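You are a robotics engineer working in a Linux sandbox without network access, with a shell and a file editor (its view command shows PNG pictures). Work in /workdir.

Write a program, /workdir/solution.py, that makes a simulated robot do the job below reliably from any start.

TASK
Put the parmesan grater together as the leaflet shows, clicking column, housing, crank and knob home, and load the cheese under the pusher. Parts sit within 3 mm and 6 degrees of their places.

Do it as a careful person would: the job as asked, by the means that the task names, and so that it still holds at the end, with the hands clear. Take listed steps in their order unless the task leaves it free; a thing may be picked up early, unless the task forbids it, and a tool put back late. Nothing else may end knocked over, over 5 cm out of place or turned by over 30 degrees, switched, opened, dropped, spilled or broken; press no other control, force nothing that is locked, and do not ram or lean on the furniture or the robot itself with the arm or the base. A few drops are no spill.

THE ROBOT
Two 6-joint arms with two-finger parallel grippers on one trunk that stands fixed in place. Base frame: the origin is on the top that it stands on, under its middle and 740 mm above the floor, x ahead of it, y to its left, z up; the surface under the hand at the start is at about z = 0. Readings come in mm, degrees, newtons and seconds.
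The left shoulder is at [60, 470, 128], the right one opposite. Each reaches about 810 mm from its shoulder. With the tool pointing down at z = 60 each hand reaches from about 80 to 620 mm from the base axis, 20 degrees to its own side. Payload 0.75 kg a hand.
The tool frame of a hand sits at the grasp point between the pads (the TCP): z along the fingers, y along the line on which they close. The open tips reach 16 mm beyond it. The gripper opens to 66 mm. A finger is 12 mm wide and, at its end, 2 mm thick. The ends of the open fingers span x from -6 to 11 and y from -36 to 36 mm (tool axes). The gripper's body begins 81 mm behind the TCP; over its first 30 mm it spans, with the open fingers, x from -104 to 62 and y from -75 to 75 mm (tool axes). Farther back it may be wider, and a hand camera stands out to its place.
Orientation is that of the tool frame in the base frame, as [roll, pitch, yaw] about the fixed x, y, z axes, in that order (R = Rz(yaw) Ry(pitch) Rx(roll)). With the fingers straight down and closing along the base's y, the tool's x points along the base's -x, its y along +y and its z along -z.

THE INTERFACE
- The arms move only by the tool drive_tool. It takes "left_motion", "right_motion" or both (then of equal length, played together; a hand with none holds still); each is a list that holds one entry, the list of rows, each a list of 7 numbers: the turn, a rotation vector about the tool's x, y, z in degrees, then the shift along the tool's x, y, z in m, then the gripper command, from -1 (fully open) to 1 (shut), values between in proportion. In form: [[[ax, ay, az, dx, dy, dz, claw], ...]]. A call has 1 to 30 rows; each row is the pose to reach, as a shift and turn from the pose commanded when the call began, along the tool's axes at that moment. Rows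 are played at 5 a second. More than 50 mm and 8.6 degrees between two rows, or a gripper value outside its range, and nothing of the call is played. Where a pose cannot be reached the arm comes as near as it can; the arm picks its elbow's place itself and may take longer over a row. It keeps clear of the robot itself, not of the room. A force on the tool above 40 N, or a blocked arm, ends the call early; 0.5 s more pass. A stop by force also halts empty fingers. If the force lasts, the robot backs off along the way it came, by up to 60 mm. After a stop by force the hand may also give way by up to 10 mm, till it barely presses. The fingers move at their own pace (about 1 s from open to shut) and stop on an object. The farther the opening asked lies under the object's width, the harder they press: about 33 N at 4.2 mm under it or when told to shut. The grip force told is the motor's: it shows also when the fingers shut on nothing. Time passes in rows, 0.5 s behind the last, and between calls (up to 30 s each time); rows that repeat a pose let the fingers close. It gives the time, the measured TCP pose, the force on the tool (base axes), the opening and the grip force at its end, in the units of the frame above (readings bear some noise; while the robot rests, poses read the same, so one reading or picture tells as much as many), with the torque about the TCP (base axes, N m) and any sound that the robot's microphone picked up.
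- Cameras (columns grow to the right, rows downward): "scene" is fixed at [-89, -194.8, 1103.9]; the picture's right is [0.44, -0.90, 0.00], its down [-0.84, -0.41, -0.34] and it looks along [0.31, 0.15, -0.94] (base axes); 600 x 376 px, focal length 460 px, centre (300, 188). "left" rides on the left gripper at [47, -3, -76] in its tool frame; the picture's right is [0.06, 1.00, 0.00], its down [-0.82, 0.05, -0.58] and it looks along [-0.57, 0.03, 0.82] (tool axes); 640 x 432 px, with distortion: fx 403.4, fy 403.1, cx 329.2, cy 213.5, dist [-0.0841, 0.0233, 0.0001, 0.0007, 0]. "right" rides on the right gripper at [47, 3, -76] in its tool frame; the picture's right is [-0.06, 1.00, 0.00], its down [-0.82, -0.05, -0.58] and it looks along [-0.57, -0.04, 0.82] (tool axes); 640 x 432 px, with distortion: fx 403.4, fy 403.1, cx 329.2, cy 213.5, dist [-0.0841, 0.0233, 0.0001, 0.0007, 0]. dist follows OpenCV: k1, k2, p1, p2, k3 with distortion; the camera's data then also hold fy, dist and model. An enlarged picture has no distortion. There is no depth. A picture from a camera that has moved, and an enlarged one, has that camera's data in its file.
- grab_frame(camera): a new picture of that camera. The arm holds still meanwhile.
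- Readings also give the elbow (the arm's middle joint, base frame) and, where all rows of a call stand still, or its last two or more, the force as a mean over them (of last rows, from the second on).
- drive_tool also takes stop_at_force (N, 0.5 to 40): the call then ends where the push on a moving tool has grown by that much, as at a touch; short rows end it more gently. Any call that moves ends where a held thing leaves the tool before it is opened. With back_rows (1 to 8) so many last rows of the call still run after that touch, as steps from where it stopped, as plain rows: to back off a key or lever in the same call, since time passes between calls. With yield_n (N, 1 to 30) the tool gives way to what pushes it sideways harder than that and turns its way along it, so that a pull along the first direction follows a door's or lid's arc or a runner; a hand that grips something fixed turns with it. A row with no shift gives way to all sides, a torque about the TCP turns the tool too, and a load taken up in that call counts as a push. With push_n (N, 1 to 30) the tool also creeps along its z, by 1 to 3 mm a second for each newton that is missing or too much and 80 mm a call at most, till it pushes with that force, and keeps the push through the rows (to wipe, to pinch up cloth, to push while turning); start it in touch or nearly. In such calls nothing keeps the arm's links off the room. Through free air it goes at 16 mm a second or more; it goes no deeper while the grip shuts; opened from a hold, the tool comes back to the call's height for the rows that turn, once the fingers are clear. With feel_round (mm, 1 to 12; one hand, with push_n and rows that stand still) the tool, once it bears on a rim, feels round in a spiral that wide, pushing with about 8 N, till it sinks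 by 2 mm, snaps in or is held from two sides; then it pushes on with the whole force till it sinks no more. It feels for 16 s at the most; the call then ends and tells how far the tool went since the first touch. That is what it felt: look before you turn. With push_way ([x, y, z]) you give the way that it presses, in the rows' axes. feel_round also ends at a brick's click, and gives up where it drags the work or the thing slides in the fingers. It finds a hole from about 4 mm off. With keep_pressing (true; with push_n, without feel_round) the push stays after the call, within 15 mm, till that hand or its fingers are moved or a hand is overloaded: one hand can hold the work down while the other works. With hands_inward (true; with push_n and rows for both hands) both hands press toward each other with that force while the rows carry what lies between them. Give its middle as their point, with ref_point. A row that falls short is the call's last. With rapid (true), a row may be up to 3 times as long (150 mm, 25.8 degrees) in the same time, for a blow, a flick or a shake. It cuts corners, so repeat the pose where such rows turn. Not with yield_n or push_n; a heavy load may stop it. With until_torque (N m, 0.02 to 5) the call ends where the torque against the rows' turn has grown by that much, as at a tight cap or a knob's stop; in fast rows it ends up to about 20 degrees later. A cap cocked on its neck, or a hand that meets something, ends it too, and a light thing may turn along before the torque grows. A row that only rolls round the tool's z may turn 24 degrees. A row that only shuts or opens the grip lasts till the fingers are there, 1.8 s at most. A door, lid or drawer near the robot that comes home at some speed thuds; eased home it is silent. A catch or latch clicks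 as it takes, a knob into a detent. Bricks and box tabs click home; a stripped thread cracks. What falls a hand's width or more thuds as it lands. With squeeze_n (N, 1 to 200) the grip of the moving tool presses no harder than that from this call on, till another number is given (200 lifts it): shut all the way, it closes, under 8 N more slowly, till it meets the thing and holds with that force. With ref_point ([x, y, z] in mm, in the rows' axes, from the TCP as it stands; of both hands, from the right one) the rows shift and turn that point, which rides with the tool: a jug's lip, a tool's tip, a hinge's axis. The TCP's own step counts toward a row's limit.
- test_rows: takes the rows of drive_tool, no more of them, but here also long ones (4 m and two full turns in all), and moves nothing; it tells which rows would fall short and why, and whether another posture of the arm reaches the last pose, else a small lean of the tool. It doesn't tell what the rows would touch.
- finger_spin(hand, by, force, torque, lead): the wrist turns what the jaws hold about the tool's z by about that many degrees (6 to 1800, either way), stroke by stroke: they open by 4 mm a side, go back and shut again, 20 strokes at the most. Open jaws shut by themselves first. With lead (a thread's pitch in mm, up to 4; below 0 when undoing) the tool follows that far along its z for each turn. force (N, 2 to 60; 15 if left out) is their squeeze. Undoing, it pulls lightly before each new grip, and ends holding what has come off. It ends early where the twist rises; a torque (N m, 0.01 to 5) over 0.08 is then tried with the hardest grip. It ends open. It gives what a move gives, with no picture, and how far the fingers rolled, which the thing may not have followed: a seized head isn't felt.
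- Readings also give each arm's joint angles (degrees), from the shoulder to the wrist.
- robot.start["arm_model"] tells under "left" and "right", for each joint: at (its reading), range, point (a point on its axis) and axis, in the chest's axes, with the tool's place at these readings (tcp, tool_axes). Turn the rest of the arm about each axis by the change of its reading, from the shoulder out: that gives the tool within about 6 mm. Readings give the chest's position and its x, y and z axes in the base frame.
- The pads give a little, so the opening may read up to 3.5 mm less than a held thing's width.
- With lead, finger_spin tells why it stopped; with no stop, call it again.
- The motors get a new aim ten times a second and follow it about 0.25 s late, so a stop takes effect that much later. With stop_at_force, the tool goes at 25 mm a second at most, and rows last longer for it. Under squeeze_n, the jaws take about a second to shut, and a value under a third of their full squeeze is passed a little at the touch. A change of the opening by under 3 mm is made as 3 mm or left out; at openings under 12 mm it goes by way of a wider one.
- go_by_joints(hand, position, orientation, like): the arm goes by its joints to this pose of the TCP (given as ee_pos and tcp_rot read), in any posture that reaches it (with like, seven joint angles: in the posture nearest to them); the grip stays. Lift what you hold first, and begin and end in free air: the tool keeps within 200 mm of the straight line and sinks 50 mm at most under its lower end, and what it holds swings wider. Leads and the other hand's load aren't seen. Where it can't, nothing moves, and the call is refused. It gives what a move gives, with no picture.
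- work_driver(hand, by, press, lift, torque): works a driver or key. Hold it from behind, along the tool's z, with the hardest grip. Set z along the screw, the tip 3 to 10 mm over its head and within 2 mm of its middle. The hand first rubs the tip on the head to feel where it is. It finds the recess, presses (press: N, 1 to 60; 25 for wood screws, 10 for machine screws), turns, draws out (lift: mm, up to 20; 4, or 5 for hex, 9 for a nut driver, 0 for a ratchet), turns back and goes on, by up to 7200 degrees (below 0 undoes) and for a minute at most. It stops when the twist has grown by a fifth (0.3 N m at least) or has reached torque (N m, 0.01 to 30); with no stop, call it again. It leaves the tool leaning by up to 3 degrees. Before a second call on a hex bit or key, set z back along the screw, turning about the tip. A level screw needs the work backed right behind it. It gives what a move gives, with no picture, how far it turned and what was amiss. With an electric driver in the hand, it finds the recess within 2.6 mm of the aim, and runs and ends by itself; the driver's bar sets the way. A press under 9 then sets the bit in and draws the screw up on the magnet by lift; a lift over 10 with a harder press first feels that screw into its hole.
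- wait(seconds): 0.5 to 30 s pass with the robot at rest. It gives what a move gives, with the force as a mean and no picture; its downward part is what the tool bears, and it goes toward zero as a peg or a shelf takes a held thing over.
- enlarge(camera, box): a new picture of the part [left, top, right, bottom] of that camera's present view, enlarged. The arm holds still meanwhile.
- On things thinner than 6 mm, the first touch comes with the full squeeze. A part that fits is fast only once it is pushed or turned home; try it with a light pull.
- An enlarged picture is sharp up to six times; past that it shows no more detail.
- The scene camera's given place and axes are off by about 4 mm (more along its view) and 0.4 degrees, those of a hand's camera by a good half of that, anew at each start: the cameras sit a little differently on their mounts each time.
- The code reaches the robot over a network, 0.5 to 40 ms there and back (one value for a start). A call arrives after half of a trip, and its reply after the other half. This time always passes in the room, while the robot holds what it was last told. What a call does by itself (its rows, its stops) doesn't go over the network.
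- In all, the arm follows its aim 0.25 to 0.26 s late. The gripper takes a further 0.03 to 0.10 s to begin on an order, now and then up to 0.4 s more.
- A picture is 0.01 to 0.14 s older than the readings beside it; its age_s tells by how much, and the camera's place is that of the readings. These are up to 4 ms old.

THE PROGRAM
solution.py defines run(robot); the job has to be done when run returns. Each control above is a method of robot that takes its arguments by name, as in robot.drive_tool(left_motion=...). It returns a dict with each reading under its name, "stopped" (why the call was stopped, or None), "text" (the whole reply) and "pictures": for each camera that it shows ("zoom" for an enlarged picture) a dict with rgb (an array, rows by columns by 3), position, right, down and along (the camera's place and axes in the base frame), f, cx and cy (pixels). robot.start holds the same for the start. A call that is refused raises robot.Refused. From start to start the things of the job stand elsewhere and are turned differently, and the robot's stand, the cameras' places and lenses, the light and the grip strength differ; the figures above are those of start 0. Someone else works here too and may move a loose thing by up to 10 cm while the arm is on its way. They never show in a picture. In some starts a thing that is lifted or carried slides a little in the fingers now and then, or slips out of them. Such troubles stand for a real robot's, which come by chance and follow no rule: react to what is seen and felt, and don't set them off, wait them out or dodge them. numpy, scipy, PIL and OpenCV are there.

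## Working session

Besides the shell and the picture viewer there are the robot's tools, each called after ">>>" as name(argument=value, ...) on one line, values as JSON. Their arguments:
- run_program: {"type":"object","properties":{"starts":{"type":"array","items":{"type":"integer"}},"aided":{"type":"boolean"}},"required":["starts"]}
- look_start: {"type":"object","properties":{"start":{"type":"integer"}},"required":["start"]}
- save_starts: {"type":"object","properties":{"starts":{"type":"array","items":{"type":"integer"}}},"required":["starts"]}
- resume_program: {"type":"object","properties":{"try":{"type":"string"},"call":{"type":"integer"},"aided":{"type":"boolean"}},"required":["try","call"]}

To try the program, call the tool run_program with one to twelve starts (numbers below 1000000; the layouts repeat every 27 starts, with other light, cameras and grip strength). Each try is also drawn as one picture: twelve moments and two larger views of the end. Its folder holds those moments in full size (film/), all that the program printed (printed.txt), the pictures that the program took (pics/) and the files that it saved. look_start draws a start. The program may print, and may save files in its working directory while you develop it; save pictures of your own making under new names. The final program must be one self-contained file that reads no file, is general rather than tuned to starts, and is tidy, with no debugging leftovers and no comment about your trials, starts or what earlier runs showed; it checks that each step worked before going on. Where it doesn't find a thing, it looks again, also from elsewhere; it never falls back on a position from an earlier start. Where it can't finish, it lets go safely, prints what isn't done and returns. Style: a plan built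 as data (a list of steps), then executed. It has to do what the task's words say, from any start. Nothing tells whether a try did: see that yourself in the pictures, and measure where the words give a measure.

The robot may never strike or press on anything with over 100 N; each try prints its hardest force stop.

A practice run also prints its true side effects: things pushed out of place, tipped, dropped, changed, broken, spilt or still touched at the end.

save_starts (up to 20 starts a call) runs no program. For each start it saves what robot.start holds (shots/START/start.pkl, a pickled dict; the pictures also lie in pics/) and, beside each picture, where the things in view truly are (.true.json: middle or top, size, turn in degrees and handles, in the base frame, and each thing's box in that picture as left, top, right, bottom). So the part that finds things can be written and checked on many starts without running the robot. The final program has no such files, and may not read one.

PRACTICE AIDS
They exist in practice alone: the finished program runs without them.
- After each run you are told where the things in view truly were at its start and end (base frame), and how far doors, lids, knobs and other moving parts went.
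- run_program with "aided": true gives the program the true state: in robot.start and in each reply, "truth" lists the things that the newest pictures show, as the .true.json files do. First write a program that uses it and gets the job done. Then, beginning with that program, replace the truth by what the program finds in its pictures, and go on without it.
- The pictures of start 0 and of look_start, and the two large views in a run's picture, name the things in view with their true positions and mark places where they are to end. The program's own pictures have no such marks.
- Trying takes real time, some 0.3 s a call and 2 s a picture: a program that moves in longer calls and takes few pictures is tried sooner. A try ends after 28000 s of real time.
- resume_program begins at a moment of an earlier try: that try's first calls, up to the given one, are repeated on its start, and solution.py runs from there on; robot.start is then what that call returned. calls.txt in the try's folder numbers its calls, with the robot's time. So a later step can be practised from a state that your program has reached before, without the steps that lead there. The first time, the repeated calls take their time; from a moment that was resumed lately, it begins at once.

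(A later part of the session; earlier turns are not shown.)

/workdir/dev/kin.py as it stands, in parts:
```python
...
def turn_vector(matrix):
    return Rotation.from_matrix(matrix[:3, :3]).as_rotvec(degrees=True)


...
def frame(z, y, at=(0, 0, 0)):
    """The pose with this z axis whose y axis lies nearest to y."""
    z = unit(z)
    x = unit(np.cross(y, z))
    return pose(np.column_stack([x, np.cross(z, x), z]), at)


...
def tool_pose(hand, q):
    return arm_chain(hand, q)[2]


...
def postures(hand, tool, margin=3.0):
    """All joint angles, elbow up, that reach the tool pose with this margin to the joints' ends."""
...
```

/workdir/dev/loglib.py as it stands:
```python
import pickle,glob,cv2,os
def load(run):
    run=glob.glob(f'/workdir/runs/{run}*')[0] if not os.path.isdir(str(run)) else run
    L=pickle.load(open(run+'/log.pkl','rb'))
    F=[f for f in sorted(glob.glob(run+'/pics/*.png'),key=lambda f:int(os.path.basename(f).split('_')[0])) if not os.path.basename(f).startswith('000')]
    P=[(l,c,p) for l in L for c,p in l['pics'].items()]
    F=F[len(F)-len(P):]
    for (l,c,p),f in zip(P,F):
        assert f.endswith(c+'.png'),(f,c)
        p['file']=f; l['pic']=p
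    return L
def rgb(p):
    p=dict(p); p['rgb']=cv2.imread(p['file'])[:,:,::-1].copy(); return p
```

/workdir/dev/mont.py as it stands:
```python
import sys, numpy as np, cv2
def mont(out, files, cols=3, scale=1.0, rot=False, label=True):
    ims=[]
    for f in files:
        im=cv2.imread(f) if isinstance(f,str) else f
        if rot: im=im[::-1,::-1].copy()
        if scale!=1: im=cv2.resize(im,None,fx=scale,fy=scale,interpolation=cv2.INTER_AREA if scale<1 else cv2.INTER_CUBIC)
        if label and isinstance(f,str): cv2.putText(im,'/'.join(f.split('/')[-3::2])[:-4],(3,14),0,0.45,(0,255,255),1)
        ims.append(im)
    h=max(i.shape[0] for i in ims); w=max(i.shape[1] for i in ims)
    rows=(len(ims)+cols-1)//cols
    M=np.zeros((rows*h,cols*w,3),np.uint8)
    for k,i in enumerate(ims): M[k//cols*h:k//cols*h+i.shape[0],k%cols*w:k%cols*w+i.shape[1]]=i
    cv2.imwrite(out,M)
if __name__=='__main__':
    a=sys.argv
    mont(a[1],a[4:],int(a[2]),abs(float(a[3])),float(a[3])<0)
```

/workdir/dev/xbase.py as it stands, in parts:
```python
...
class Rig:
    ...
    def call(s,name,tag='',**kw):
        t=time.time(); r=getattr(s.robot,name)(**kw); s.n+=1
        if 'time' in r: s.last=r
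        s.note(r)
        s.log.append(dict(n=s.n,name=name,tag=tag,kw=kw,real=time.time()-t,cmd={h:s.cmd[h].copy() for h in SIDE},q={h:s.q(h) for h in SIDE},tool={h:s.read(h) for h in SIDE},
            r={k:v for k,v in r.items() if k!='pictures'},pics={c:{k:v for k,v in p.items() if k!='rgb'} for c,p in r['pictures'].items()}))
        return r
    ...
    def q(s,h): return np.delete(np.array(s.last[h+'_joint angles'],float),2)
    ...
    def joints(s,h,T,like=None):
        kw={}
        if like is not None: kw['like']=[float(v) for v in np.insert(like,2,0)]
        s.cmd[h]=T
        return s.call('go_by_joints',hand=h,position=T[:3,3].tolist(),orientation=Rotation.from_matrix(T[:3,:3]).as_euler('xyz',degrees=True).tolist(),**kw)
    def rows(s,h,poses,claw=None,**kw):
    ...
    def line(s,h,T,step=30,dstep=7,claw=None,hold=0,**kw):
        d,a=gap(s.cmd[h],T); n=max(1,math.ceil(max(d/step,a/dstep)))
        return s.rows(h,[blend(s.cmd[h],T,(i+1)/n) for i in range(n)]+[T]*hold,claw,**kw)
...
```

```bash
cd /workdir && cat dev/ba.py; ls runs/007_start1 runs/007_start1/pics; cat shots/0/pics/000_scene.true.json | head -80
```

```text
from dv import *
import pickle,time
def verts(n,p,dev):
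    e=np.concatenate([l[1] for l in BUILD[n](p)]); i,s=dev
    return e[i,0]*s+e[i,1]*(1-s)
def step(T,d,c): return shift(c+d[:3])@pose(turn(d[3:]))@shift(-c)@T
def adjust(groups,P,PAR,reach,sig,free_obj=True,free_dim=True,fixed=(),P0=None,dimsig=1.5,PAR0=None,level=()):
    S={n:Shape(*BUILD[n](PAR[n]),spacing=0.7 if n in('knob','crank','cheese') else 1.5) for n in P}
    idx={}; k=0
    for gi in range(len(groups)): idx[gi]=np.arange(k,k+6); k+=6
    dV={}
    for n in P:
        idx[n]=np.arange(k,k+6); k+=6
        idx[n,'d']=np.arange(k,k+len(PAR[n])); k+=len(PAR[n])
        dV[n]=np.stack([(verts(n,D({**PAR[n],a:PAR[n][a]+0.01}),S[n].dev)-S[n].points)/0.01 for a in PAR[n]],2)
    rows=[]
    for gi,g in enumerate(groups):
        for v in g:
            G=v.grads(); 
            for n in P:
                i,W,c,u,nn,o=samples(v,n,S,P,500,v.mask)
                if len(i)<5: continue
                z=v.f/403
                off,w=peaks(G,u,nn,int(reach*z**0.7))
                a=v.f/c[:,2:]*np.column_stack([nn,-np.sum(nn*c[:,:2],1)/c[:,2]])@v.T[:3,:3].T
                J=np.hstack([-a,-np.radians(np.cross(W-v.T[:3,3],a)),a*free_obj,np.radians(np.cross(W-P[n][:3,3],a))*free_obj,np.einsum('nj,njk->nk',a@P[n][:3,:3],dV[n][i])*free_dim])
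                rows.append((np.concatenate([idx[gi],idx[n],idx[n,'d']]),J,off,w,z**0.5,n,gi))
    prior=np.zeros(k); mean=np.zeros(k)
    for gi,g in enumerate(groups):
        prior[idx[gi]]=[.01]*3+[.1]*3; mean[idx[gi]]=np.r_[g[0].T0[:3,3]-g[0].T[:3,3],turn_vector(g[0].T0[:3,:3]@g[0].T[:3,:3].T)]
    for n in P:
        prior[idx[n]]=[10,10,1e5,1e6,1e6,10] if n in level else [.01]*6
        mean[idx[n]]=np.r_[P0[n][:3,3]-P[n][:3,3],turn_vector(P0[n][:3,:3]@P[n][:3,:3].T)]
        prior[idx[n,'d']]=[1e7 if (n,a) in fixed else 1/dimsig**2 for a in PAR[n]]
        mean[idx[n,'d']]=[PAR0[n][a]-PAR[n][a] for a in PAR[n]]
    x=np.zeros(k)
    for s in sig:
        H=np.diag(prior); b=prior*mean; stat={}
        for ix,J,off,w,z,n,gi in rows:
            e=off-(J@x[ix])[:,None]; r=w*np.exp(-0.5*(e/(s*z))**2); t=r.sum(1)
            y=(r*off).sum(1)/(t+1e-9); ww=t/(t+0.15)/(s*z)**2
            H[np.ix_(ix,ix)]+=J.T@(J*ww[:,None]); b[ix]+=J.T@(ww*y)
            for key in (n,gi): stat.setdefault(key,[]).extend(((np.abs(e)<0.8*z)&(w>0.1)).any(1))
        x=np.linalg.solve(H,b)
    for gi,g in enumerate(groups):
        T=step(g[0].T,x[idx[gi]],g[0].T[:3,3])
        for v in g: v.T=T
    for n in P:
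        P[n]=step(P[n],x[idx[n]],P[n][:3,3])
        for a,d in zip(list(PAR[n]),x[idx[n,'d']]): PAR[n][a]+=float(np.clip(d,-1.5,1.5))
    return S,{n:round(float(np.mean(v)),2) for n,v in stat.items()}
def groups_of(L):
    groups=[]
    for l in L:
        if l['name']=='grab_frame':
            v=DView(l['pic']); v.l=l; v.h=l['kw']['camera']; groups.append([v])
        elif l['name']=='enlarge' and l['tag']!='leaf': groups[-1].append(DView(l['pic']))
    M={}
    for h in SIDE:
        ims=[g[0].im.max(2) for g in groups if g[0].h==h]
        if ims:
            m=cv2.morphologyEx((np.percentile(ims,70,axis=0)<75).astype(np.uint8),cv2.MORPH_OPEN,np.ones((5,5)))
            M[h]=cv2.dilate(m,np.ones((13,13)))
    for g in groups:
        g[0].mask=M[g[0].h]>0
        for v in g[1:]:
            z=v.f/g[0].f; v.mask=cv2.warpAffine(M[g[0].h],np.array([[z,0,v.c[0]-z*g[0].c[0]],[0,z,v.c[1]-z*g[0].c[1]]]),v.im.shape[1::-1])>0
    return groups
if __name__=='__main__':
    L=load('005'); S={n:Shape(*BUILD[n](PAR[n])) for n in PAR}; P={}
    for l in L:
        for t in l['r'].get('truth',[]):
            if t['name'] in TRUE: P[TRUE[t['name']]]=truepose(t,S)
    P['hopper']=step(P['hopper'],np.array([0,0,0,13,7,0.]),np.array([455,-412,24.]))
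    P0=dict(P); PAR0={n:D(PAR[n]) for n in PAR}
    groups=groups_of(L)[1:]
    for g in groups:
        v=g[0]; gx,gy=v.grads(); mag=np.sqrt((gx**2+gy**2).sum(2)); ang=0.5*np.arctan2(2*(gx*gy).sum(2),(gx**2-gy**2).sum(2))
        maps=np.stack([cv2.GaussianBlur((mag/(mag+4)*(mag>2)*np.cos(ang-k*np.pi/8)**16*~v.mask).astype(np.float32),(0,0),2.5) for k in range(8)])
        maps=np.pad(maps,((0,0),(80,80),(80,80)))
        sm=[samples(v,n,S,P,150,v.mask) for n in P]; c=np.vstack([s[2] for s in sm]); nn=np.vstack([s[4] for s in sm])
        b=np.round(np.arctan2(nn[:,1],nn[:,0])*8/np.pi).astype(int)%8
        rv=np.array(list(itertools.product(np.arange(-5,5.1,.4),np.arange(-5,5.1,.4),np.arange(-5,5.1,1))))
        u=np.clip(v.px(np.einsum('mij,nj->mni',Rotation.from_rotvec(rv,degrees=True).as_matrix(),c)).round().astype(int)+80,0,[799,591])
        best=rv[maps[b,u[...,1],u[...,0]].sum(1).argmax()]
        for w in g: w.T=w.T@spin(-best)
    level=[n for n in P if n not in('hopper','drum')]
    kw=dict(P0=P0,PAR0=PAR0,level=level,fixed=[('base','hx'),('wide','hy'),('small','hy'),('wide','top'),('small','top')])
    t=time.time()
    for reach,sig,fo,fd in ((14,[6,6,5,4,4,3],0,0),(10,[4,3,3,2.5,2],1,0),(8,[3,2.5,2,2,1.5],1,1),(6,[2,2,1.5,1.5,1],1,1),(4,[1.5,1,1,.8],1,1),(3,[1,.8,.6,.5],1,1)):
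        S,st=adjust(groups,P,PAR,reach,sig,fo,fd,**kw); print(time.time()-t)
    print(st)
    for n in P: print(n,{a:round(b,2) for a,b in PAR[n].items()},np.array(gap(P[n],P0[n])))
    pickle.dump((P,{n:dict(PAR[n]) for n in PAR},[g[0].T for g in groups],P0),open('dev/ba005.pkl','wb'))
    mont('pics/m.png',[draw(groups[i][1],S,P) for i in (2,5,12,20,23,30,34,41,49)],3,1)
runs/007_start1:
calls.txt
film
film.png
log.pkl
pics
printed.txt
solution.py
start.pkl

runs/007_start1/pics:
000_left.json
000_left.png
000_right.json
000_right.png
000_scene.json
000_scene.png
003_left.json
003_left.png
006_left.json
006_left.png
008_left.json
008_left.png
011_left.json
011_left.png
015_right.json
015_right.png
017_right.json
017_right.png
019_right.json
019_right.png
022_right.json
022_right.png
024_right.json
024_right.png
027_right.json
027_right.png
029_right.json
029_right.png
032_scene.json
032_scene.png
{"time_s": 0.0, "things": [{"name": "grater base", "centre": [341.0, -35.0, 19.0], "size": [230.0, 120.0, 38.0], "yaw": -86.0, "tilt": 0, "foot_top_z": [0.0, 38.0], "box": [272, 134, 365, 199]}, {"name": "cheese bowl", "centre": [371.0, 247.0, 35.0], "size": [96.0, 96.0, 47.0], "yaw": -81.0, "tilt": 0, "foot_top_z": [12.0, 59.0], "box": [207, 89, 244, 124]}, {"name": "grating drum", "centre": [206.0, 243.0, 46.0], "size": [52.0, 52.0, 104.0], "yaw": -64.0, "tilt": 90, "foot_top_z": [20.0, 72.0], "box": [171, 144, 216, 173]}, {"name": "grater hopper", "centre": [455.0, -412.0, 24.0], "size": [60.0, 60.0, 32.0], "yaw": 76.0, "tilt": 15, "foot_top_z": [-2.0, 50.0], "box": [459, 169, 493, 202]}, {"name": "parmesan chunk", "centre": [345.0, 341.0, 28.0], "size": [31.0, 31.0, 31.0], "yaw": -147.0, "tilt": 0, "foot_top_z": [12.0, 43.0], "box": [185, 96, 199, 113]}, {"name": "cheese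 pusher", "centre": [299.0, -361.0, 45.0], "size": [42.0, 42.0, 66.0], "yaw": -85.0, "tilt": 0, "foot_top_z": [12.0, 78.0], "box": [424, 220, 435, 240]}, {"name": "grater column", "centre": [228.0, -266.0, 53.0], "size": [30.0, 38.0, 82.0], "yaw": -172.0, "tilt": 0, "foot_top_z": [12.0, 94.0], "box": [376, 228, 400, 251]}, {"name": "grater housing", "centre": [349.0, -221.0, 71.0], "size": [68.0, 56.0, 118.0], "yaw": 58.0, "tilt": 0, "foot_top_z": [12.0, 130.0], "box": [372, 165, 409, 205]}, {"name": "grater crank", "centre": [225.0, -393.0, 26.0], "size": [84.0, 26.0, 27.0], "yaw": 135.0, "tilt": 0, "foot_top_z": [12.0, 39.0], "box": [417, 256, 448, 276]}, {"name": "grater knob", "centre": [344.0, -317.0, 29.0], "size": [25.0, 25.0, 33.0], "yaw": 9.0, "tilt": 0, "foot_top_z": [12.0, 45.0], "box": [417, 203, 428, 215]}, {"name": "small parts board", "centre": [296.0, 261.0, 13.0], "size": [200.0, 270.0, 25.0], "yaw": -81.0, "tilt": 0, "foot_top_z": [0.0, 25.0], "box": [156, 84, 261, 191]}, {"name": "wide parts board", "centre": [336.0, -295.0, 12.0], "size": [220.0, 270.0, 23.0], "yaw": -86.0, "tilt": 0, "foot_top_z": [0.0, 23.0], "box": [353, 152, 467, 276]}, {"name": "leaflet", "centre": [606.0, -32.0, 133.0], "size": [420.0, 193.0, 265.0], "yaw": -90.0, "tilt": 0, "foot_top_z": [0.0, 265.0], "box": [278, 0, 470, 134]}, {"name": "roasting pan", "centre": [550.0, 375.0, 12.0], "size": [316.0, 142.0, 24.0], "yaw": -90.0, "tilt": 0, "foot_top_z": [0.0, 24.0], "box": [162, 7, 275, 85]}]}
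```

```bash
cd /workdir && rm -f pics/m.png && python dev/mont.py pics/m.png 3 1 runs/007_start1/pics/0{03,06,08,11}_left.png runs/007_start1/pics/0{15,17,19,22,24,27,29}_right.png runs/007_start1/pics/032_scene.png; cat runs/007_start1/printed.txt | head -40
```

```text
(no output)
```

View /workdir/pics/m.png

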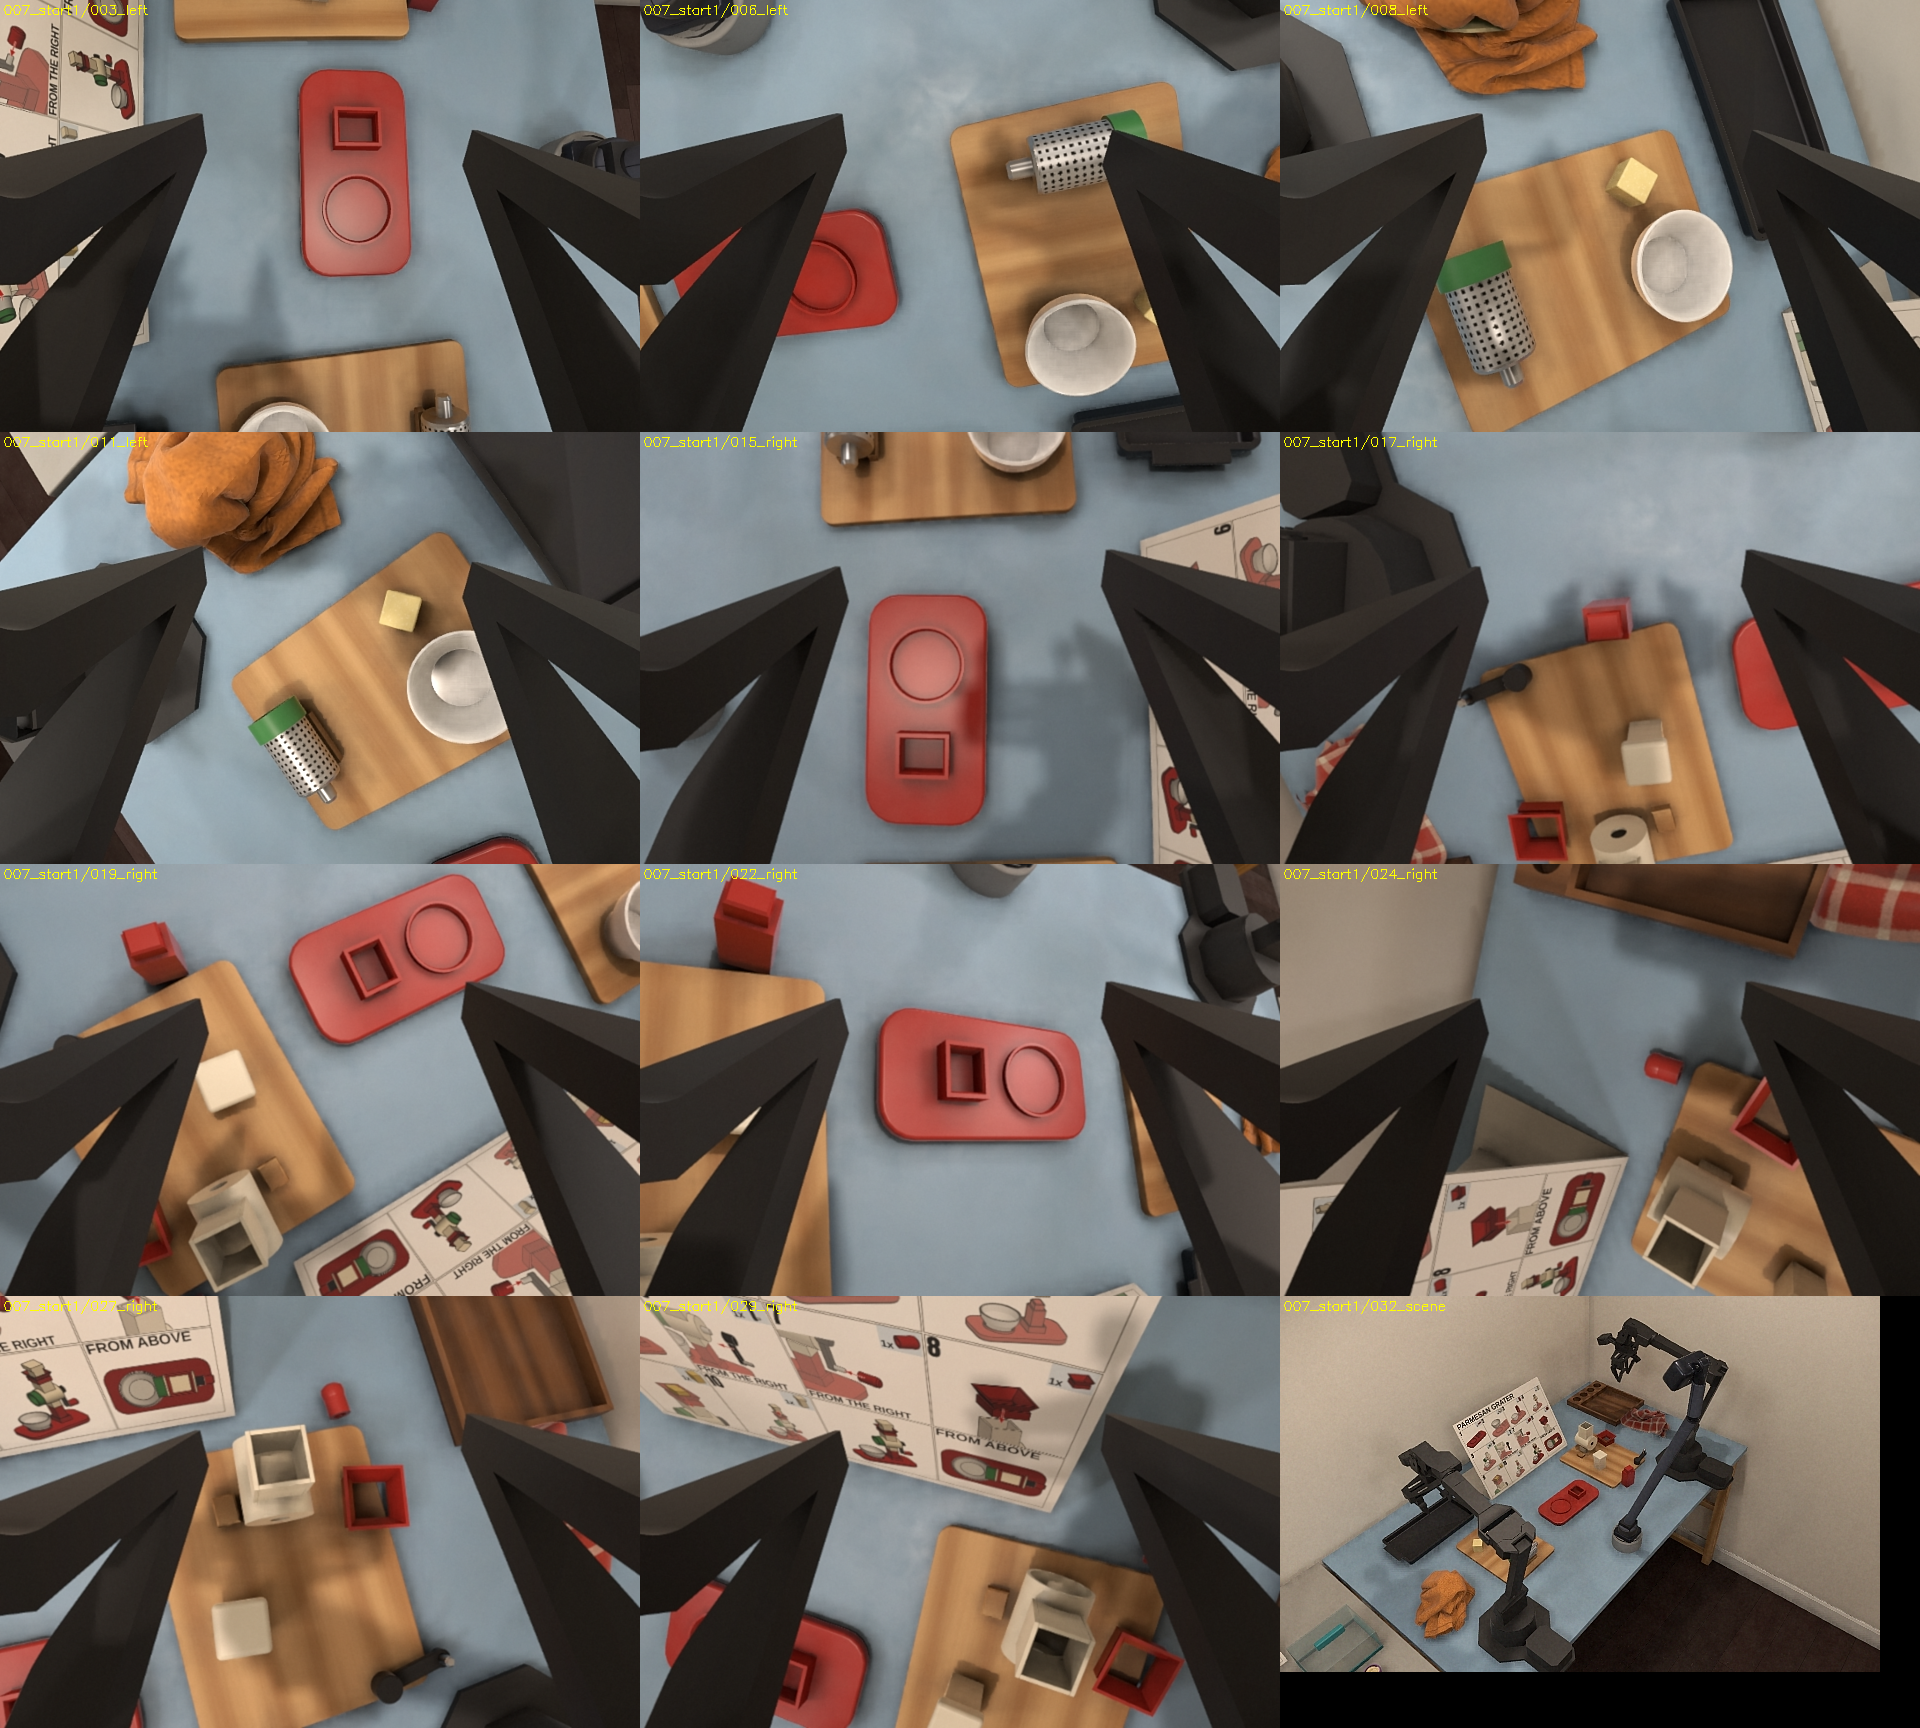

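```bash
cd /workdir && cat > dev/x4.py <<'EOF'
PARK=[5,-15,90,0,100,0]
def main(R):
    R.joints('left',tool_pose('left',PARK),PARK)
    h='right'
    T=frame([0,0.5,-0.866],X,[320,-20,200])
    q0=[q for q in postures(h,T) if q[4]>0][0]
    R.joints(h,T,q0)
    seq=list(np.arange(0.1,1.51,0.1))+list(np.arange(1.4,-1.51,-0.1))+list(np.arange(-1.4,0.6,0.1))
    for d in seq: R.rows(h,[tool_pose(h,q0+d)],tag='ramp')
    R.call('wait','wait',seconds=5); R.call('wait','wait',seconds=5)
    for d in [-0.5,-1,-1.5,-2,-2.5,-3,-2,-1,0,1,2,3,1,-1,-3,0]:
        R.rows(h,[tool_pose(h,q0+d)],tag='step'); R.rows(h,[tool_pose(h,q0+d)],tag='step')
EOF
cat dev/kin.py dev/xbase.py dev/x4.py > solution.py; cat dev/t3.py dev/t4.py
```

```text
from dv import *
def levers(h,q):
    e,w,T,ax=arm_chain(h,q); s=shoulder(h); piv=[s,s,e,w,w,w]
    return np.array([[np.cross(c-piv[j],-Z)@ax[j]/1000*(k>=j) for c,k in ((e,1),(w,2),(apply(T,[0,0,-115]),5))] for j in range(6)])
for run,h in (('005','right'),('005','left'),('006_start0','right'),('006_start9','right')):
    L=load(run); A=[];B=[];Sg=[];prev=None
    for l in L:
        if l['tag']=='touch': break
        if l['name']=='drive_tool' and h+'_motion' in l['kw']:
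            qc=min(postures(h,l['cmd'][h],-5),key=lambda q:abs(q-l['q'][h]).sum())
            if prev is not None and abs(qc-prev).max()>3: A.append(levers(h,qc)); B.append(l['q'][h]-qc); Sg.append(np.tanh(qc-prev))
            prev=qc
    A,B,Sg=map(np.array,(A,B,Sg)); print(run,h,len(A))
    for j in range(6):
        M=np.column_stack([A[:,j]@[.7,.4,.9],Sg[:,j],np.ones(len(A))]); x=np.linalg.solve(M.T@M+1e-4*np.eye(3),M.T@B[:,j]); print('  ',j,x,'%.2f'%np.std(M@x-B[:,j]),end=';')
    print()
L=load('006_start0')
mont('pics/m.png',[l['pic']['file'] for l in L if l['tag']=='grip']+[l['pic']['file'] for l in L if l['tag']=='finger'][1:8:2],4,.75)
im=cv2.imread('pics/m.png'); cv2.imwrite('pics/m.png',(255*(im/255.)**0.6).astype(np.uint8))
from dv import *
import pickle
from scipy.optimize import least_squares
P,PARf,TS,P0=pickle.load(open('dev/ba005.pkl','rb'))
L=load('005'); G=[l for l in L if l['name']=='grab_frame'][1:]
st=pickle.load(open('shots/0/start.pkl','rb'))
MM={h:inverse(tool_pose(h,np.delete(st['arm_model'][h]['at'],2)))@campose(st['pictures'][h]) for h in SIDE}
def qof(h,l): return min(postures(h,campose(l['pic'])@inverse(MM[h]),-5),key=lambda q:abs(q-l['q'][h]).sum())
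CAL={}
def tool(h,q,x): return shift(shoulder(h))@pose(turn(x[2,3:]),x[2,:3])@shift(-shoulder(h))@tool_pose(h,q+x[0])
def cam(h,q,x): return tool(h,q,x)@MM[h]@pose(turn(x[1,3:]),x[1,:3])
for h in SIDE:
    Dt=[(qof(h,l),T) for l,T in zip(G,TS) if l['kw']['camera']==h]
    def res(x):
        p=np.array([0,-30,230.]); out=[]
        for q,T in Dt:
            C=cam(h,q,x.reshape(3,6)); out.append(np.r_[apply(T,p)-apply(C,p),2*turn_vector(T[:3,:3]@C[:3,:3].T)])
        return np.array(out)
    r=least_squares(lambda x:np.r_[res(x).ravel()/.3,x/([2]*6+[2]*3+[.25]*3+[3]*3+[.5]*3)],np.zeros(18),loss='soft_l1'); CAL[h]=r.x.reshape(3,6); print(h,CAL[h],MM[h][:3,3])
    E=[]
    for q,T in Dt:
        A=tool(h,q,CAL[h]); B=T@inverse(cam(h,q,CAL[h]))@A
        E.append(np.linalg.solve(jacobian(h,q),np.r_[B[:3,3]-A[:3,3],turn_vector(B[:3,:3]@A[:3,:3].T)]))
    print(1.48*np.median(np.abs(E),0))
    if h=='right': print(np.array(sorted((round(q[3]),e[3]) for (q,T),e in zip(Dt,E))).T)
L=load('006_start0'); Gp=[l for l in L if l['tag']=='grip']; ims=[]
for k,ax,off in ((0,0,35),(0,0,0),(7,1,0),(7,1,20)):
    l=Gp[k]; v=DView(l['pic']); T=inverse(cam('left',qof('left',l),CAL['left']))@tool('right',l['q']['right'],CAL['right'])
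    s=3; a,z=np.meshgrid(np.arange(-130,100,1/s) if off==0 else np.arange(-70,70,1/s),np.arange(-250,30,1/s)); W=np.zeros(a.shape+(3,)); W[...,ax]=a; W[...,1-ax]=off; W[...,2]=z
    im=cv2.remap(v.im,v.px(apply(T,W)).astype(np.float32),None,cv2.INTER_CUBIC)[:,:,::-1]; im=(255*(im/255.)**.55).astype(np.uint8).copy()
    for t in range(-240,100,20):
        x=int((t-a[0,0])*s); y=(t+250)*s
        cv2.line(im,(x,0),(x,2000),(0,200,0) if t else (0,0,255)); cv2.line(im,(0,y),(2000,y),(0,200,0) if t else (0,0,255))
        cv2.putText(im,str(t),(x,12),0,.4,(255,0,0)); cv2.putText(im,str(t),(0,y),0,.4,(255,0,0))
    ims.append(im)
cv2.imwrite('pics/m.png',cv2.resize(np.hstack(ims),None,fx=.85,fy=.85,interpolation=cv2.INTER_AREA))
pickle.dump((CAL,MM),open('dev/cal0.pkl','wb'))
```

>>> run_program(starts=[0,1,2])

```text
start 0: the program crashed; ended at 87 s after 100 calls; force stops 0; side effects: none; picture: runs/008_start0/film.png
truly, at the start (base frame, mm): grater base middle [341.0, -35.0, 19.0], turned -86.0 degrees; cheese bowl middle [371.0, 247.0, 35.0], turned -81.0 degrees; grating drum middle [206.0, 243.0, 46.0], turned -64.0 degrees; grater hopper middle [455.0, -412.0, 24.0], turned 76.0 degrees; parmesan chunk middle [345.0, 341.0, 28.0], turned -147.0 degrees; cheese pusher middle [299.0, -361.0, 45.0], turned -85.0 degrees; grater column middle [228.0, -266.0, 53.0], turned -172.0 degrees; grater housing middle [349.0, -221.0, 71.0], turned 58.0 degrees; grater crank middle [225.0, -393.0, 26.0], turned 135.0 degrees; grater knob middle [344.0, -317.0, 29.0], turned 9.0 degrees; small parts board middle [296.0, 261.0, 13.0], turned -81.0 degrees; wide parts board middle [336.0, -295.0, 12.0], turned -86.0 degrees; leaflet middle [606.0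, -32.0, 133.0], turned -90.0 degrees; roasting pan middle [550.0, 375.0, 12.0], turned -90.0 degrees
truly, at the end (base frame, mm): grater base middle [341.0, -35.0, 19.0], turned -86.0 degrees; cheese bowl middle [371.0, 247.0, 35.0], turned -81.0 degrees; grating drum middle [206.0, 243.0, 46.0], turned -64.0 degrees; grater hopper middle [455.0, -412.0, 24.0], turned 76.0 degrees; parmesan chunk middle [345.0, 341.0, 28.0], turned -147.0 degrees; cheese pusher middle [299.0, -361.0, 45.0], turned -85.0 degrees; grater column middle [228.0, -266.0, 53.0], turned -172.0 degrees; grater housing middle [349.0, -221.0, 71.0], turned 58.0 degrees; grater crank middle [225.0, -393.0, 26.0], turned 135.0 degrees; grater knob middle [344.0, -317.0, 29.0], turned 9.0 degrees; leaflet middle [606.0, -32.0, 133.0], turned -90.0 degrees; orange t-shirt middle [282.0, 536.0, 32.0], its own corners (two of the hem, then the upper outer ends) [[361.0, 540.0, 1.0], [289.0, 532.0, 1.0], [233.0, 634.0, 1.0], [337.0, 459.0, 1.0]], the middle of its top edge [198.0, 559.0, 5.0], 20% lying open; wide parts board middle [336.0, -295.0, 12.0], turned -86.0 degrees; small parts board middle [296.0, 261.0, 13.0], turned -81.0 degrees; roasting pan middle [550.0, 375.0, 12.0], turned -90.0 degrees
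Traceback (most recent call last):
  File "solution.py", line 206, in run
    try: main(R)
         ~~~~^^^
  File "solution.py", line 219, in main
    R.rows(h,[tool_pose(h,q0+d)],tag='step'); R.rows(h,[tool_pose(h,q0+d)],tag='step')
    ~~~~~~^^^^^^^^^^^^^^^^^^^^^^^^^^^^^^^^^^
  File "solution.py", line 180, in rows
    r=s.call('drive_tool',**{h+'_motion':[rows]},**kw)
  File "solution.py", line 159, in call
    t=time.time(); r=getattr(s.robot,name)(**kw); s.n+=1
                     ~~~~~~~~~~~~~~~~~~~~~^^^^^^
Refused: row 1 steps farther than a row can; nothing moved

start 1: the program crashed; ended at 86 s after 100 calls; force stops 0; side effects: none; picture: runs/008_start1/film.png
truly, at the start (base frame, mm): grater base middle [267.0, -22.0, 19.0], turned -93.0 degrees; cheese bowl middle [366.0, 251.0, 35.0], turned -89.0 degrees; grating drum middle [202.0, 270.0, 46.0], turned -72.0 degrees; grater hopper middle [372.0, -383.0, 28.0], turned 170.0 degrees; parmesan chunk middle [356.0, 333.0, 28.0], turned -138.0 degrees; cheese pusher middle [295.0, -239.0, 45.0], turned 83.0 degrees; grater column middle [163.0, -239.0, 41.0], turned -11.0 degrees; grater housing middle [405.0, -292.0, 71.0], turned 176.0 degrees; grater crank middle [202.0, -380.0, 26.0], turned -83.0 degrees; wide parts board middle [320.0, -290.0, 12.0], turned -90.0 degrees; small parts board middle [294.0, 275.0, 13.0], turned -89.0 degrees; leaflet middle [588.0, -69.0, 133.0], turned -91.0 degrees; roasting pan middle [550.0, 375.0, 12.0], turned -90.0 degrees
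truly, at the end (base frame, mm): grater base middle [267.0, -22.0, 19.0], turned -93.0 degrees; cheese bowl middle [366.0, 251.0, 35.0], turned -89.0 degrees; grating drum middle [202.0, 270.0, 46.0], turned -72.0 degrees; grater hopper middle [372.0, -383.0, 28.0], turned 170.0 degrees; parmesan chunk middle [356.0, 333.0, 28.0], turned -138.0 degrees; cheese pusher middle [295.0, -239.0, 45.0], turned 83.0 degrees; grater column middle [163.0, -239.0, 41.0], turned -11.0 degrees; grater housing middle [405.0, -292.0, 71.0], turned 176.0 degrees; grater crank middle [202.0, -380.0, 26.0], turned -83.0 degrees; leaflet middle [588.0, -69.0, 133.0], turned -91.0 degrees; orange t-shirt middle [282.0, 536.0, 32.0], its own corners (two of the hem, then the upper outer ends) [[361.0, 540.0, 1.0], [289.0, 532.0, 1.0], [233.0, 634.0, 1.0], [337.0, 459.0, 1.0]], the middle of its top edge [198.0, 559.0, 5.0], 20% lying open; wide parts board middle [320.0, -290.0, 12.0], turned -90.0 degrees; small parts board middle [294.0, 275.0, 13.0], turned -89.0 degrees; roasting pan middle [550.0, 375.0, 12.0], turned -90.0 degrees
Traceback (most recent call last):
  File "solution.py", line 206, in run
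    try: main(R)
         ~~~~^^^
  File "solution.py", line 219, in main
    R.rows(h,[tool_pose(h,q0+d)],tag='step'); R.rows(h,[tool_pose(h,q0+d)],tag='step')
    ~~~~~~^^^^^^^^^^^^^^^^^^^^^^^^^^^^^^^^^^
  File "solution.py", line 180, in rows
    r=s.call('drive_tool',**{h+'_motion':[rows]},**kw)
  File "solution.py", line 159, in call
    t=time.time(); r=getattr(s.robot,name)(**kw); s.n+=1
                     ~~~~~~~~~~~~~~~~~~~~~^^^^^^
Refused: row 1 steps farther than a row can; nothing moved

start 2: the program crashed; ended at 83 s after 100 calls; force stops 0; side effects: none; picture: runs/008_start2/film.png
truly, at the start (base frame, mm): grater base middle [324.0, -12.0, 19.0], turned -90.0 degrees; cheese bowl middle [387.0, 224.0, 35.0], turned -92.0 degrees; grating drum middle [224.0, 252.0, 46.0], turned -74.0 degrees; grater hopper middle [447.0, -329.0, 28.0], turned -15.0 degrees; parmesan chunk middle [415.0, 305.0, 28.0], turned 65.0 degrees; cheese pusher middle [315.0, -306.0, 45.0], turned 174.0 degrees; grater column middle [136.0, -344.0, 41.0], turned 4.0 degrees; grater housing middle [371.0, -203.0, 71.0], turned -99.0 degrees; grater crank middle [217.0, -286.0, 26.0], turned -15.0 degrees; grater knob middle [437.0, -200.0, 29.0], turned -72.0 degrees; small parts board middle [316.0, 252.0, 13.0], turned -92.0 degrees; leaflet middle [600.0, -51.0, 133.0], turned -94.0 degrees; wide parts board middle [320.0, -283.0, 12.0], turned -87.0 degrees; roasting pan middle [550.0, 375.0, 12.0], turned -90.0 degrees
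truly, at the end (base frame, mm): grater base middle [324.0, -12.0, 19.0], turned -90.0 degrees; cheese bowl middle [387.0, 224.0, 35.0], turned -92.0 degrees; grating drum middle [224.0, 252.0, 46.0], turned -74.0 degrees; grater hopper middle [447.0, -329.0, 28.0], turned -15.0 degrees; parmesan chunk middle [415.0, 305.0, 28.0], turned 65.0 degrees; cheese pusher middle [315.0, -306.0, 45.0], turned 174.0 degrees; grater column middle [136.0, -344.0, 41.0], turned 4.0 degrees; grater housing middle [371.0, -203.0, 71.0], turned -99.0 degrees; grater crank middle [217.0, -286.0, 26.0], turned -15.0 degrees; grater knob middle [437.0, -200.0, 29.0], turned -72.0 degrees; leaflet middle [600.0, -51.0, 133.0], turned -94.0 degrees; orange t-shirt middle [282.0, 536.0, 32.0], its own corners (two of the hem, then the upper outer ends) [[361.0, 540.0, 1.0], [289.0, 532.0, 1.0], [233.0, 634.0, 1.0], [337.0, 459.0, 1.0]], the middle of its top edge [198.0, 559.0, 5.0], 20% lying open; wide parts board middle [320.0, -283.0, 12.0], turned -87.0 degrees; small parts board middle [316.0, 252.0, 13.0], turned -92.0 degrees; roasting pan middle [550.0, 375.0, 12.0], turned -90.0 degrees
Traceback (most recent call last):
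  File "solution.py", line 206, in run
    try: main(R)
         ~~~~^^^
  File "solution.py", line 219, in main
    R.rows(h,[tool_pose(h,q0+d)],tag='step'); R.rows(h,[tool_pose(h,q0+d)],tag='step')
    ~~~~~~^^^^^^^^^^^^^^^^^^^^^^^^^^^^^^^^^^
  File "solution.py", line 180, in rows
    r=s.call('drive_tool',**{h+'_motion':[rows]},**kw)
  File "solution.py", line 159, in call
    t=time.time(); r=getattr(s.robot,name)(**kw); s.n+=1
                     ~~~~~~~~~~~~~~~~~~~~~^^^^^^
Refused: row 1 steps farther than a row can; nothing moved
```

```bash
cd /workdir && python -c "import matplotlib; print(matplotlib.__version__)"; cat > dev/plot.py <<'EOF'
import numpy as np, cv2
COL=[(200,60,0),(0,120,255),(0,160,0),(0,0,220),(180,0,180),(120,120,0),(0,0,0)]
def panel(series,title='',w=400,h=260,line=True,xl=None,yl=None):
    im=np.full((h,w,3),255,np.uint8)
    xs=np.concatenate([np.ravel(s[0]) for s in series]); ys=np.concatenate([np.ravel(s[1]) for s in series])
    x0,x1=xl or (xs.min(),xs.max()); y0,y1=yl or (ys.min(),ys.max()); x1+=1e-9;y1+=1e-9
    f=lambda x,y:(int(40+(x-x0)/(x1-x0)*(w-50)),int(h-20-(y-y0)/(y1-y0)*(h-40)))
    for lo,hi,ax in((x0,x1,0),(y0,y1,1)):
        st=10**np.floor(np.log10((hi-lo)/3)); st*=[1,2,5][int(np.searchsorted([2,5],(hi-lo)/3/st))]
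        for t in np.arange(np.ceil(lo/st),hi/st)*st:
            a,b=(f(t,y0),f(t,y1)) if ax==0 else (f(x0,t),f(x1,t))
            cv2.line(im,a,b,(220,220,220)); cv2.putText(im,'%g'%round(t,6),(a[0]-10,h-5) if ax==0 else (2,a[1]+4),0,.35,(0,0,0))
    for k,(x,y) in enumerate(series):
        P=[f(a,b) for a,b in zip(x,y)]
        for p in P: cv2.circle(im,p,2,COL[k%7],-1)
        if line: cv2.polylines(im,[np.array(P)],False,COL[k%7],1,cv2.LINE_AA)
    cv2.putText(im,title,(45,13),0,.45,(0,0,0)); return im
EOF
cat > dev/t7.py <<'EOF'
from dv import *
from plot import panel
S=[[] for _ in range(12)]
for st in (0,1,2):
    L=load(f'008_start{st}'); h='right'
    def ik(T,l): return min(postures(h,T,-5),key=lambda q:abs(q-l['q'][h]).sum())
    q0=ik(L[1]['cmd'][h],L[1])
    for k,tags in enumerate((('ramp','wait'),('step',))):
        A=[l for l in L if l['tag'] in tags]
        C=np.array([ik(l['cmd'][h],l) for l in A])-q0; Q=np.array([ik(l['tool'][h],l) for l in A])-q0
        for j in range(6): S[j+6*k].append((C[:,j],Q[:,j]-C[:,j]*k))
print(q0, [round(l['real'],2) for l in L[5:10]],L[6]['r']['time']-L[5]['r']['time']); print(L[7]['r']['text'])
mont('pics/m.png',[panel(s,'q%d'%(j%6+1),520,330) for j,s in enumerate(S)],3)
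EOF
rm -f pics/m.png; python dev/t7.py
```

```text
[ 53.4   15.47  79.93  19.88  61.24 137.38] [1.85, 0.98, 1.31, 1.07, 1.05] 0.7999999999999998
time: 7.7
left_ee_pos: [347.7, 443.6, 306.2]
left_tcp_rot: [179.8, 3.9, 175.0]
left_ft_force: [5.1, -1.6, 2.8]
left_torque: [-0.02, -0.02, 0.06]
left_opening: 66.0
left_gripper_force: 0.1
left_joint angles: [5.4, -14.2, 0.0, 90.3, -0.2, 100.1, 0.3]
left_elbow: [44.0, 471.1, 433.0]
right_ee_pos: [314.3, -21.4, 185.9]
right_tcp_rot: [-178.1, -28.2, 89.3]
right_ft_force: [1.0, -0.3, 1.9]
right_torque: [0.0, -0.04, 0.1]
right_opening: 66.0
right_gripper_force: 0.0
right_joint angles: [53.8, 16.3, 0.0, 80.9, 20.0, 61.7, 137.8]
right_elbow: [143.8, -356.0, 399.1]
right joints allow a turn about the tool's z of: [30.0, -310.0]
chest position: [-0.0, -0.0, 128.1]
chest axes: [[1.0, 0.0, 0.0], [0.0, 1.0, 0.0], [0.0, 0.0, 1.0]]Traceback (most recent call last):
  File "<string>", line 1, in <module>
    import matplotlib; print(matplotlib.__version__)
    ^^^^^^^^^^^^^^^^^
ModuleNotFoundError: No module named 'matplotlib'
```

View /workdir/pics/m.png

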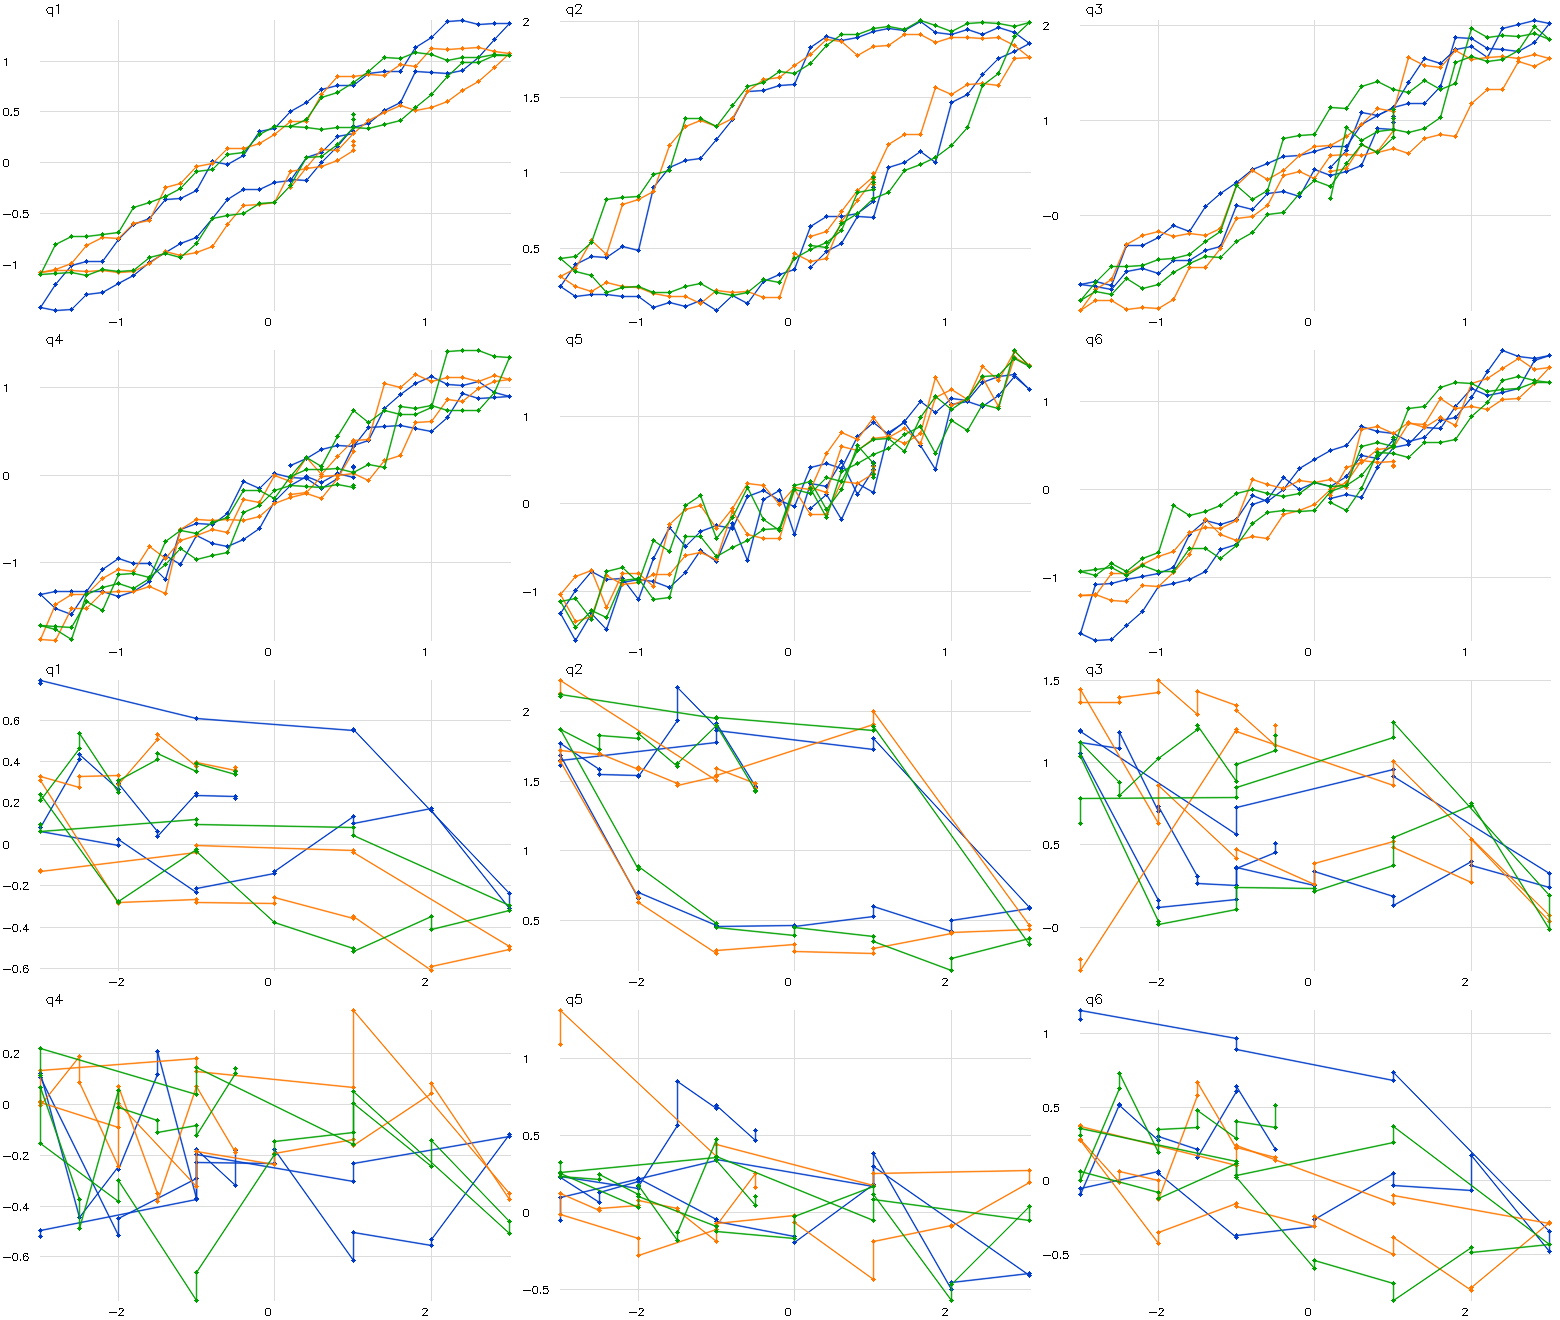

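```bash
cd /workdir && cat > dev/t8.py <<'EOF'
from dv import *
from plot import panel
P=[]
for st in (0,1,2):
    L=load(f'008_start{st}'); h='right'
    def ik(T,l): return min(postures(h,T,-5),key=lambda q:abs(q-l['q'][h]).sum())
    A=[l for l in L if l['tag'] in ('ramp','wait')]
    E=np.array([np.r_[l['tool'][h][:3,3]-l['cmd'][h][:3,3],turn_vector(l['tool'][h][:3,:3]@l['cmd'][h][:3,:3].T)] for l in A]); E-=E.mean(0)
    n=np.arange(len(A))
    F=np.array([l['r']['right_ft_force'] for l in A])
    P+=[panel([(n,E[:,j]) for j in range(3)],'pos',520,300),panel([(n,E[:,j]) for j in range(3,6)],'rot',520,300),panel([(n,F[:,j]) for j in range(3)],'F',520,300)]
    Q=np.array([ik(l['tool'][h],l) for l in A]); Qr=np.array([l['q'][h] for l in A]); C=np.array([ik(l['cmd'][h],l) for l in A])
    print(np.std(Q-Qr,0),np.std(np.diff(Qr-C,axis=0),0),np.std(np.diff(E,axis=0),0))
print(np.corrcoef(np.diff(Q-C,axis=0).T))
mont('pics/m.png',P,3)
EOF
rm -f pics/m.png; python dev/t8.py
```

```text
[0.03 0.04 0.05 0.06 0.06 0.06] [0.1  0.11 0.12 0.16 0.26 0.13] [0.74 0.65 1.26 0.25 0.23 0.1 ]
[0.03 0.05 0.07 0.04 0.06 0.05] [0.09 0.1  0.14 0.16 0.26 0.14] [0.86 0.63 1.22 0.23 0.24 0.14]
[0.04 0.04 0.06 0.04 0.07 0.06] [0.09 0.1  0.15 0.16 0.26 0.12] [0.86 0.69 1.32 0.23 0.24 0.12]
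[[ 1.    0.23  0.12 -0.35 -0.09  0.49]
 [ 0.23  1.   -0.18  0.2   0.52  0.22]
 [ 0.12 -0.18  1.   -0.04 -0.48 -0.16]
 [-0.35  0.2  -0.04  1.    0.14 -0.49]
 [-0.09  0.52 -0.48  0.14  1.    0.17]
 [ 0.49  0.22 -0.16 -0.49  0.17  1.  ]]
```

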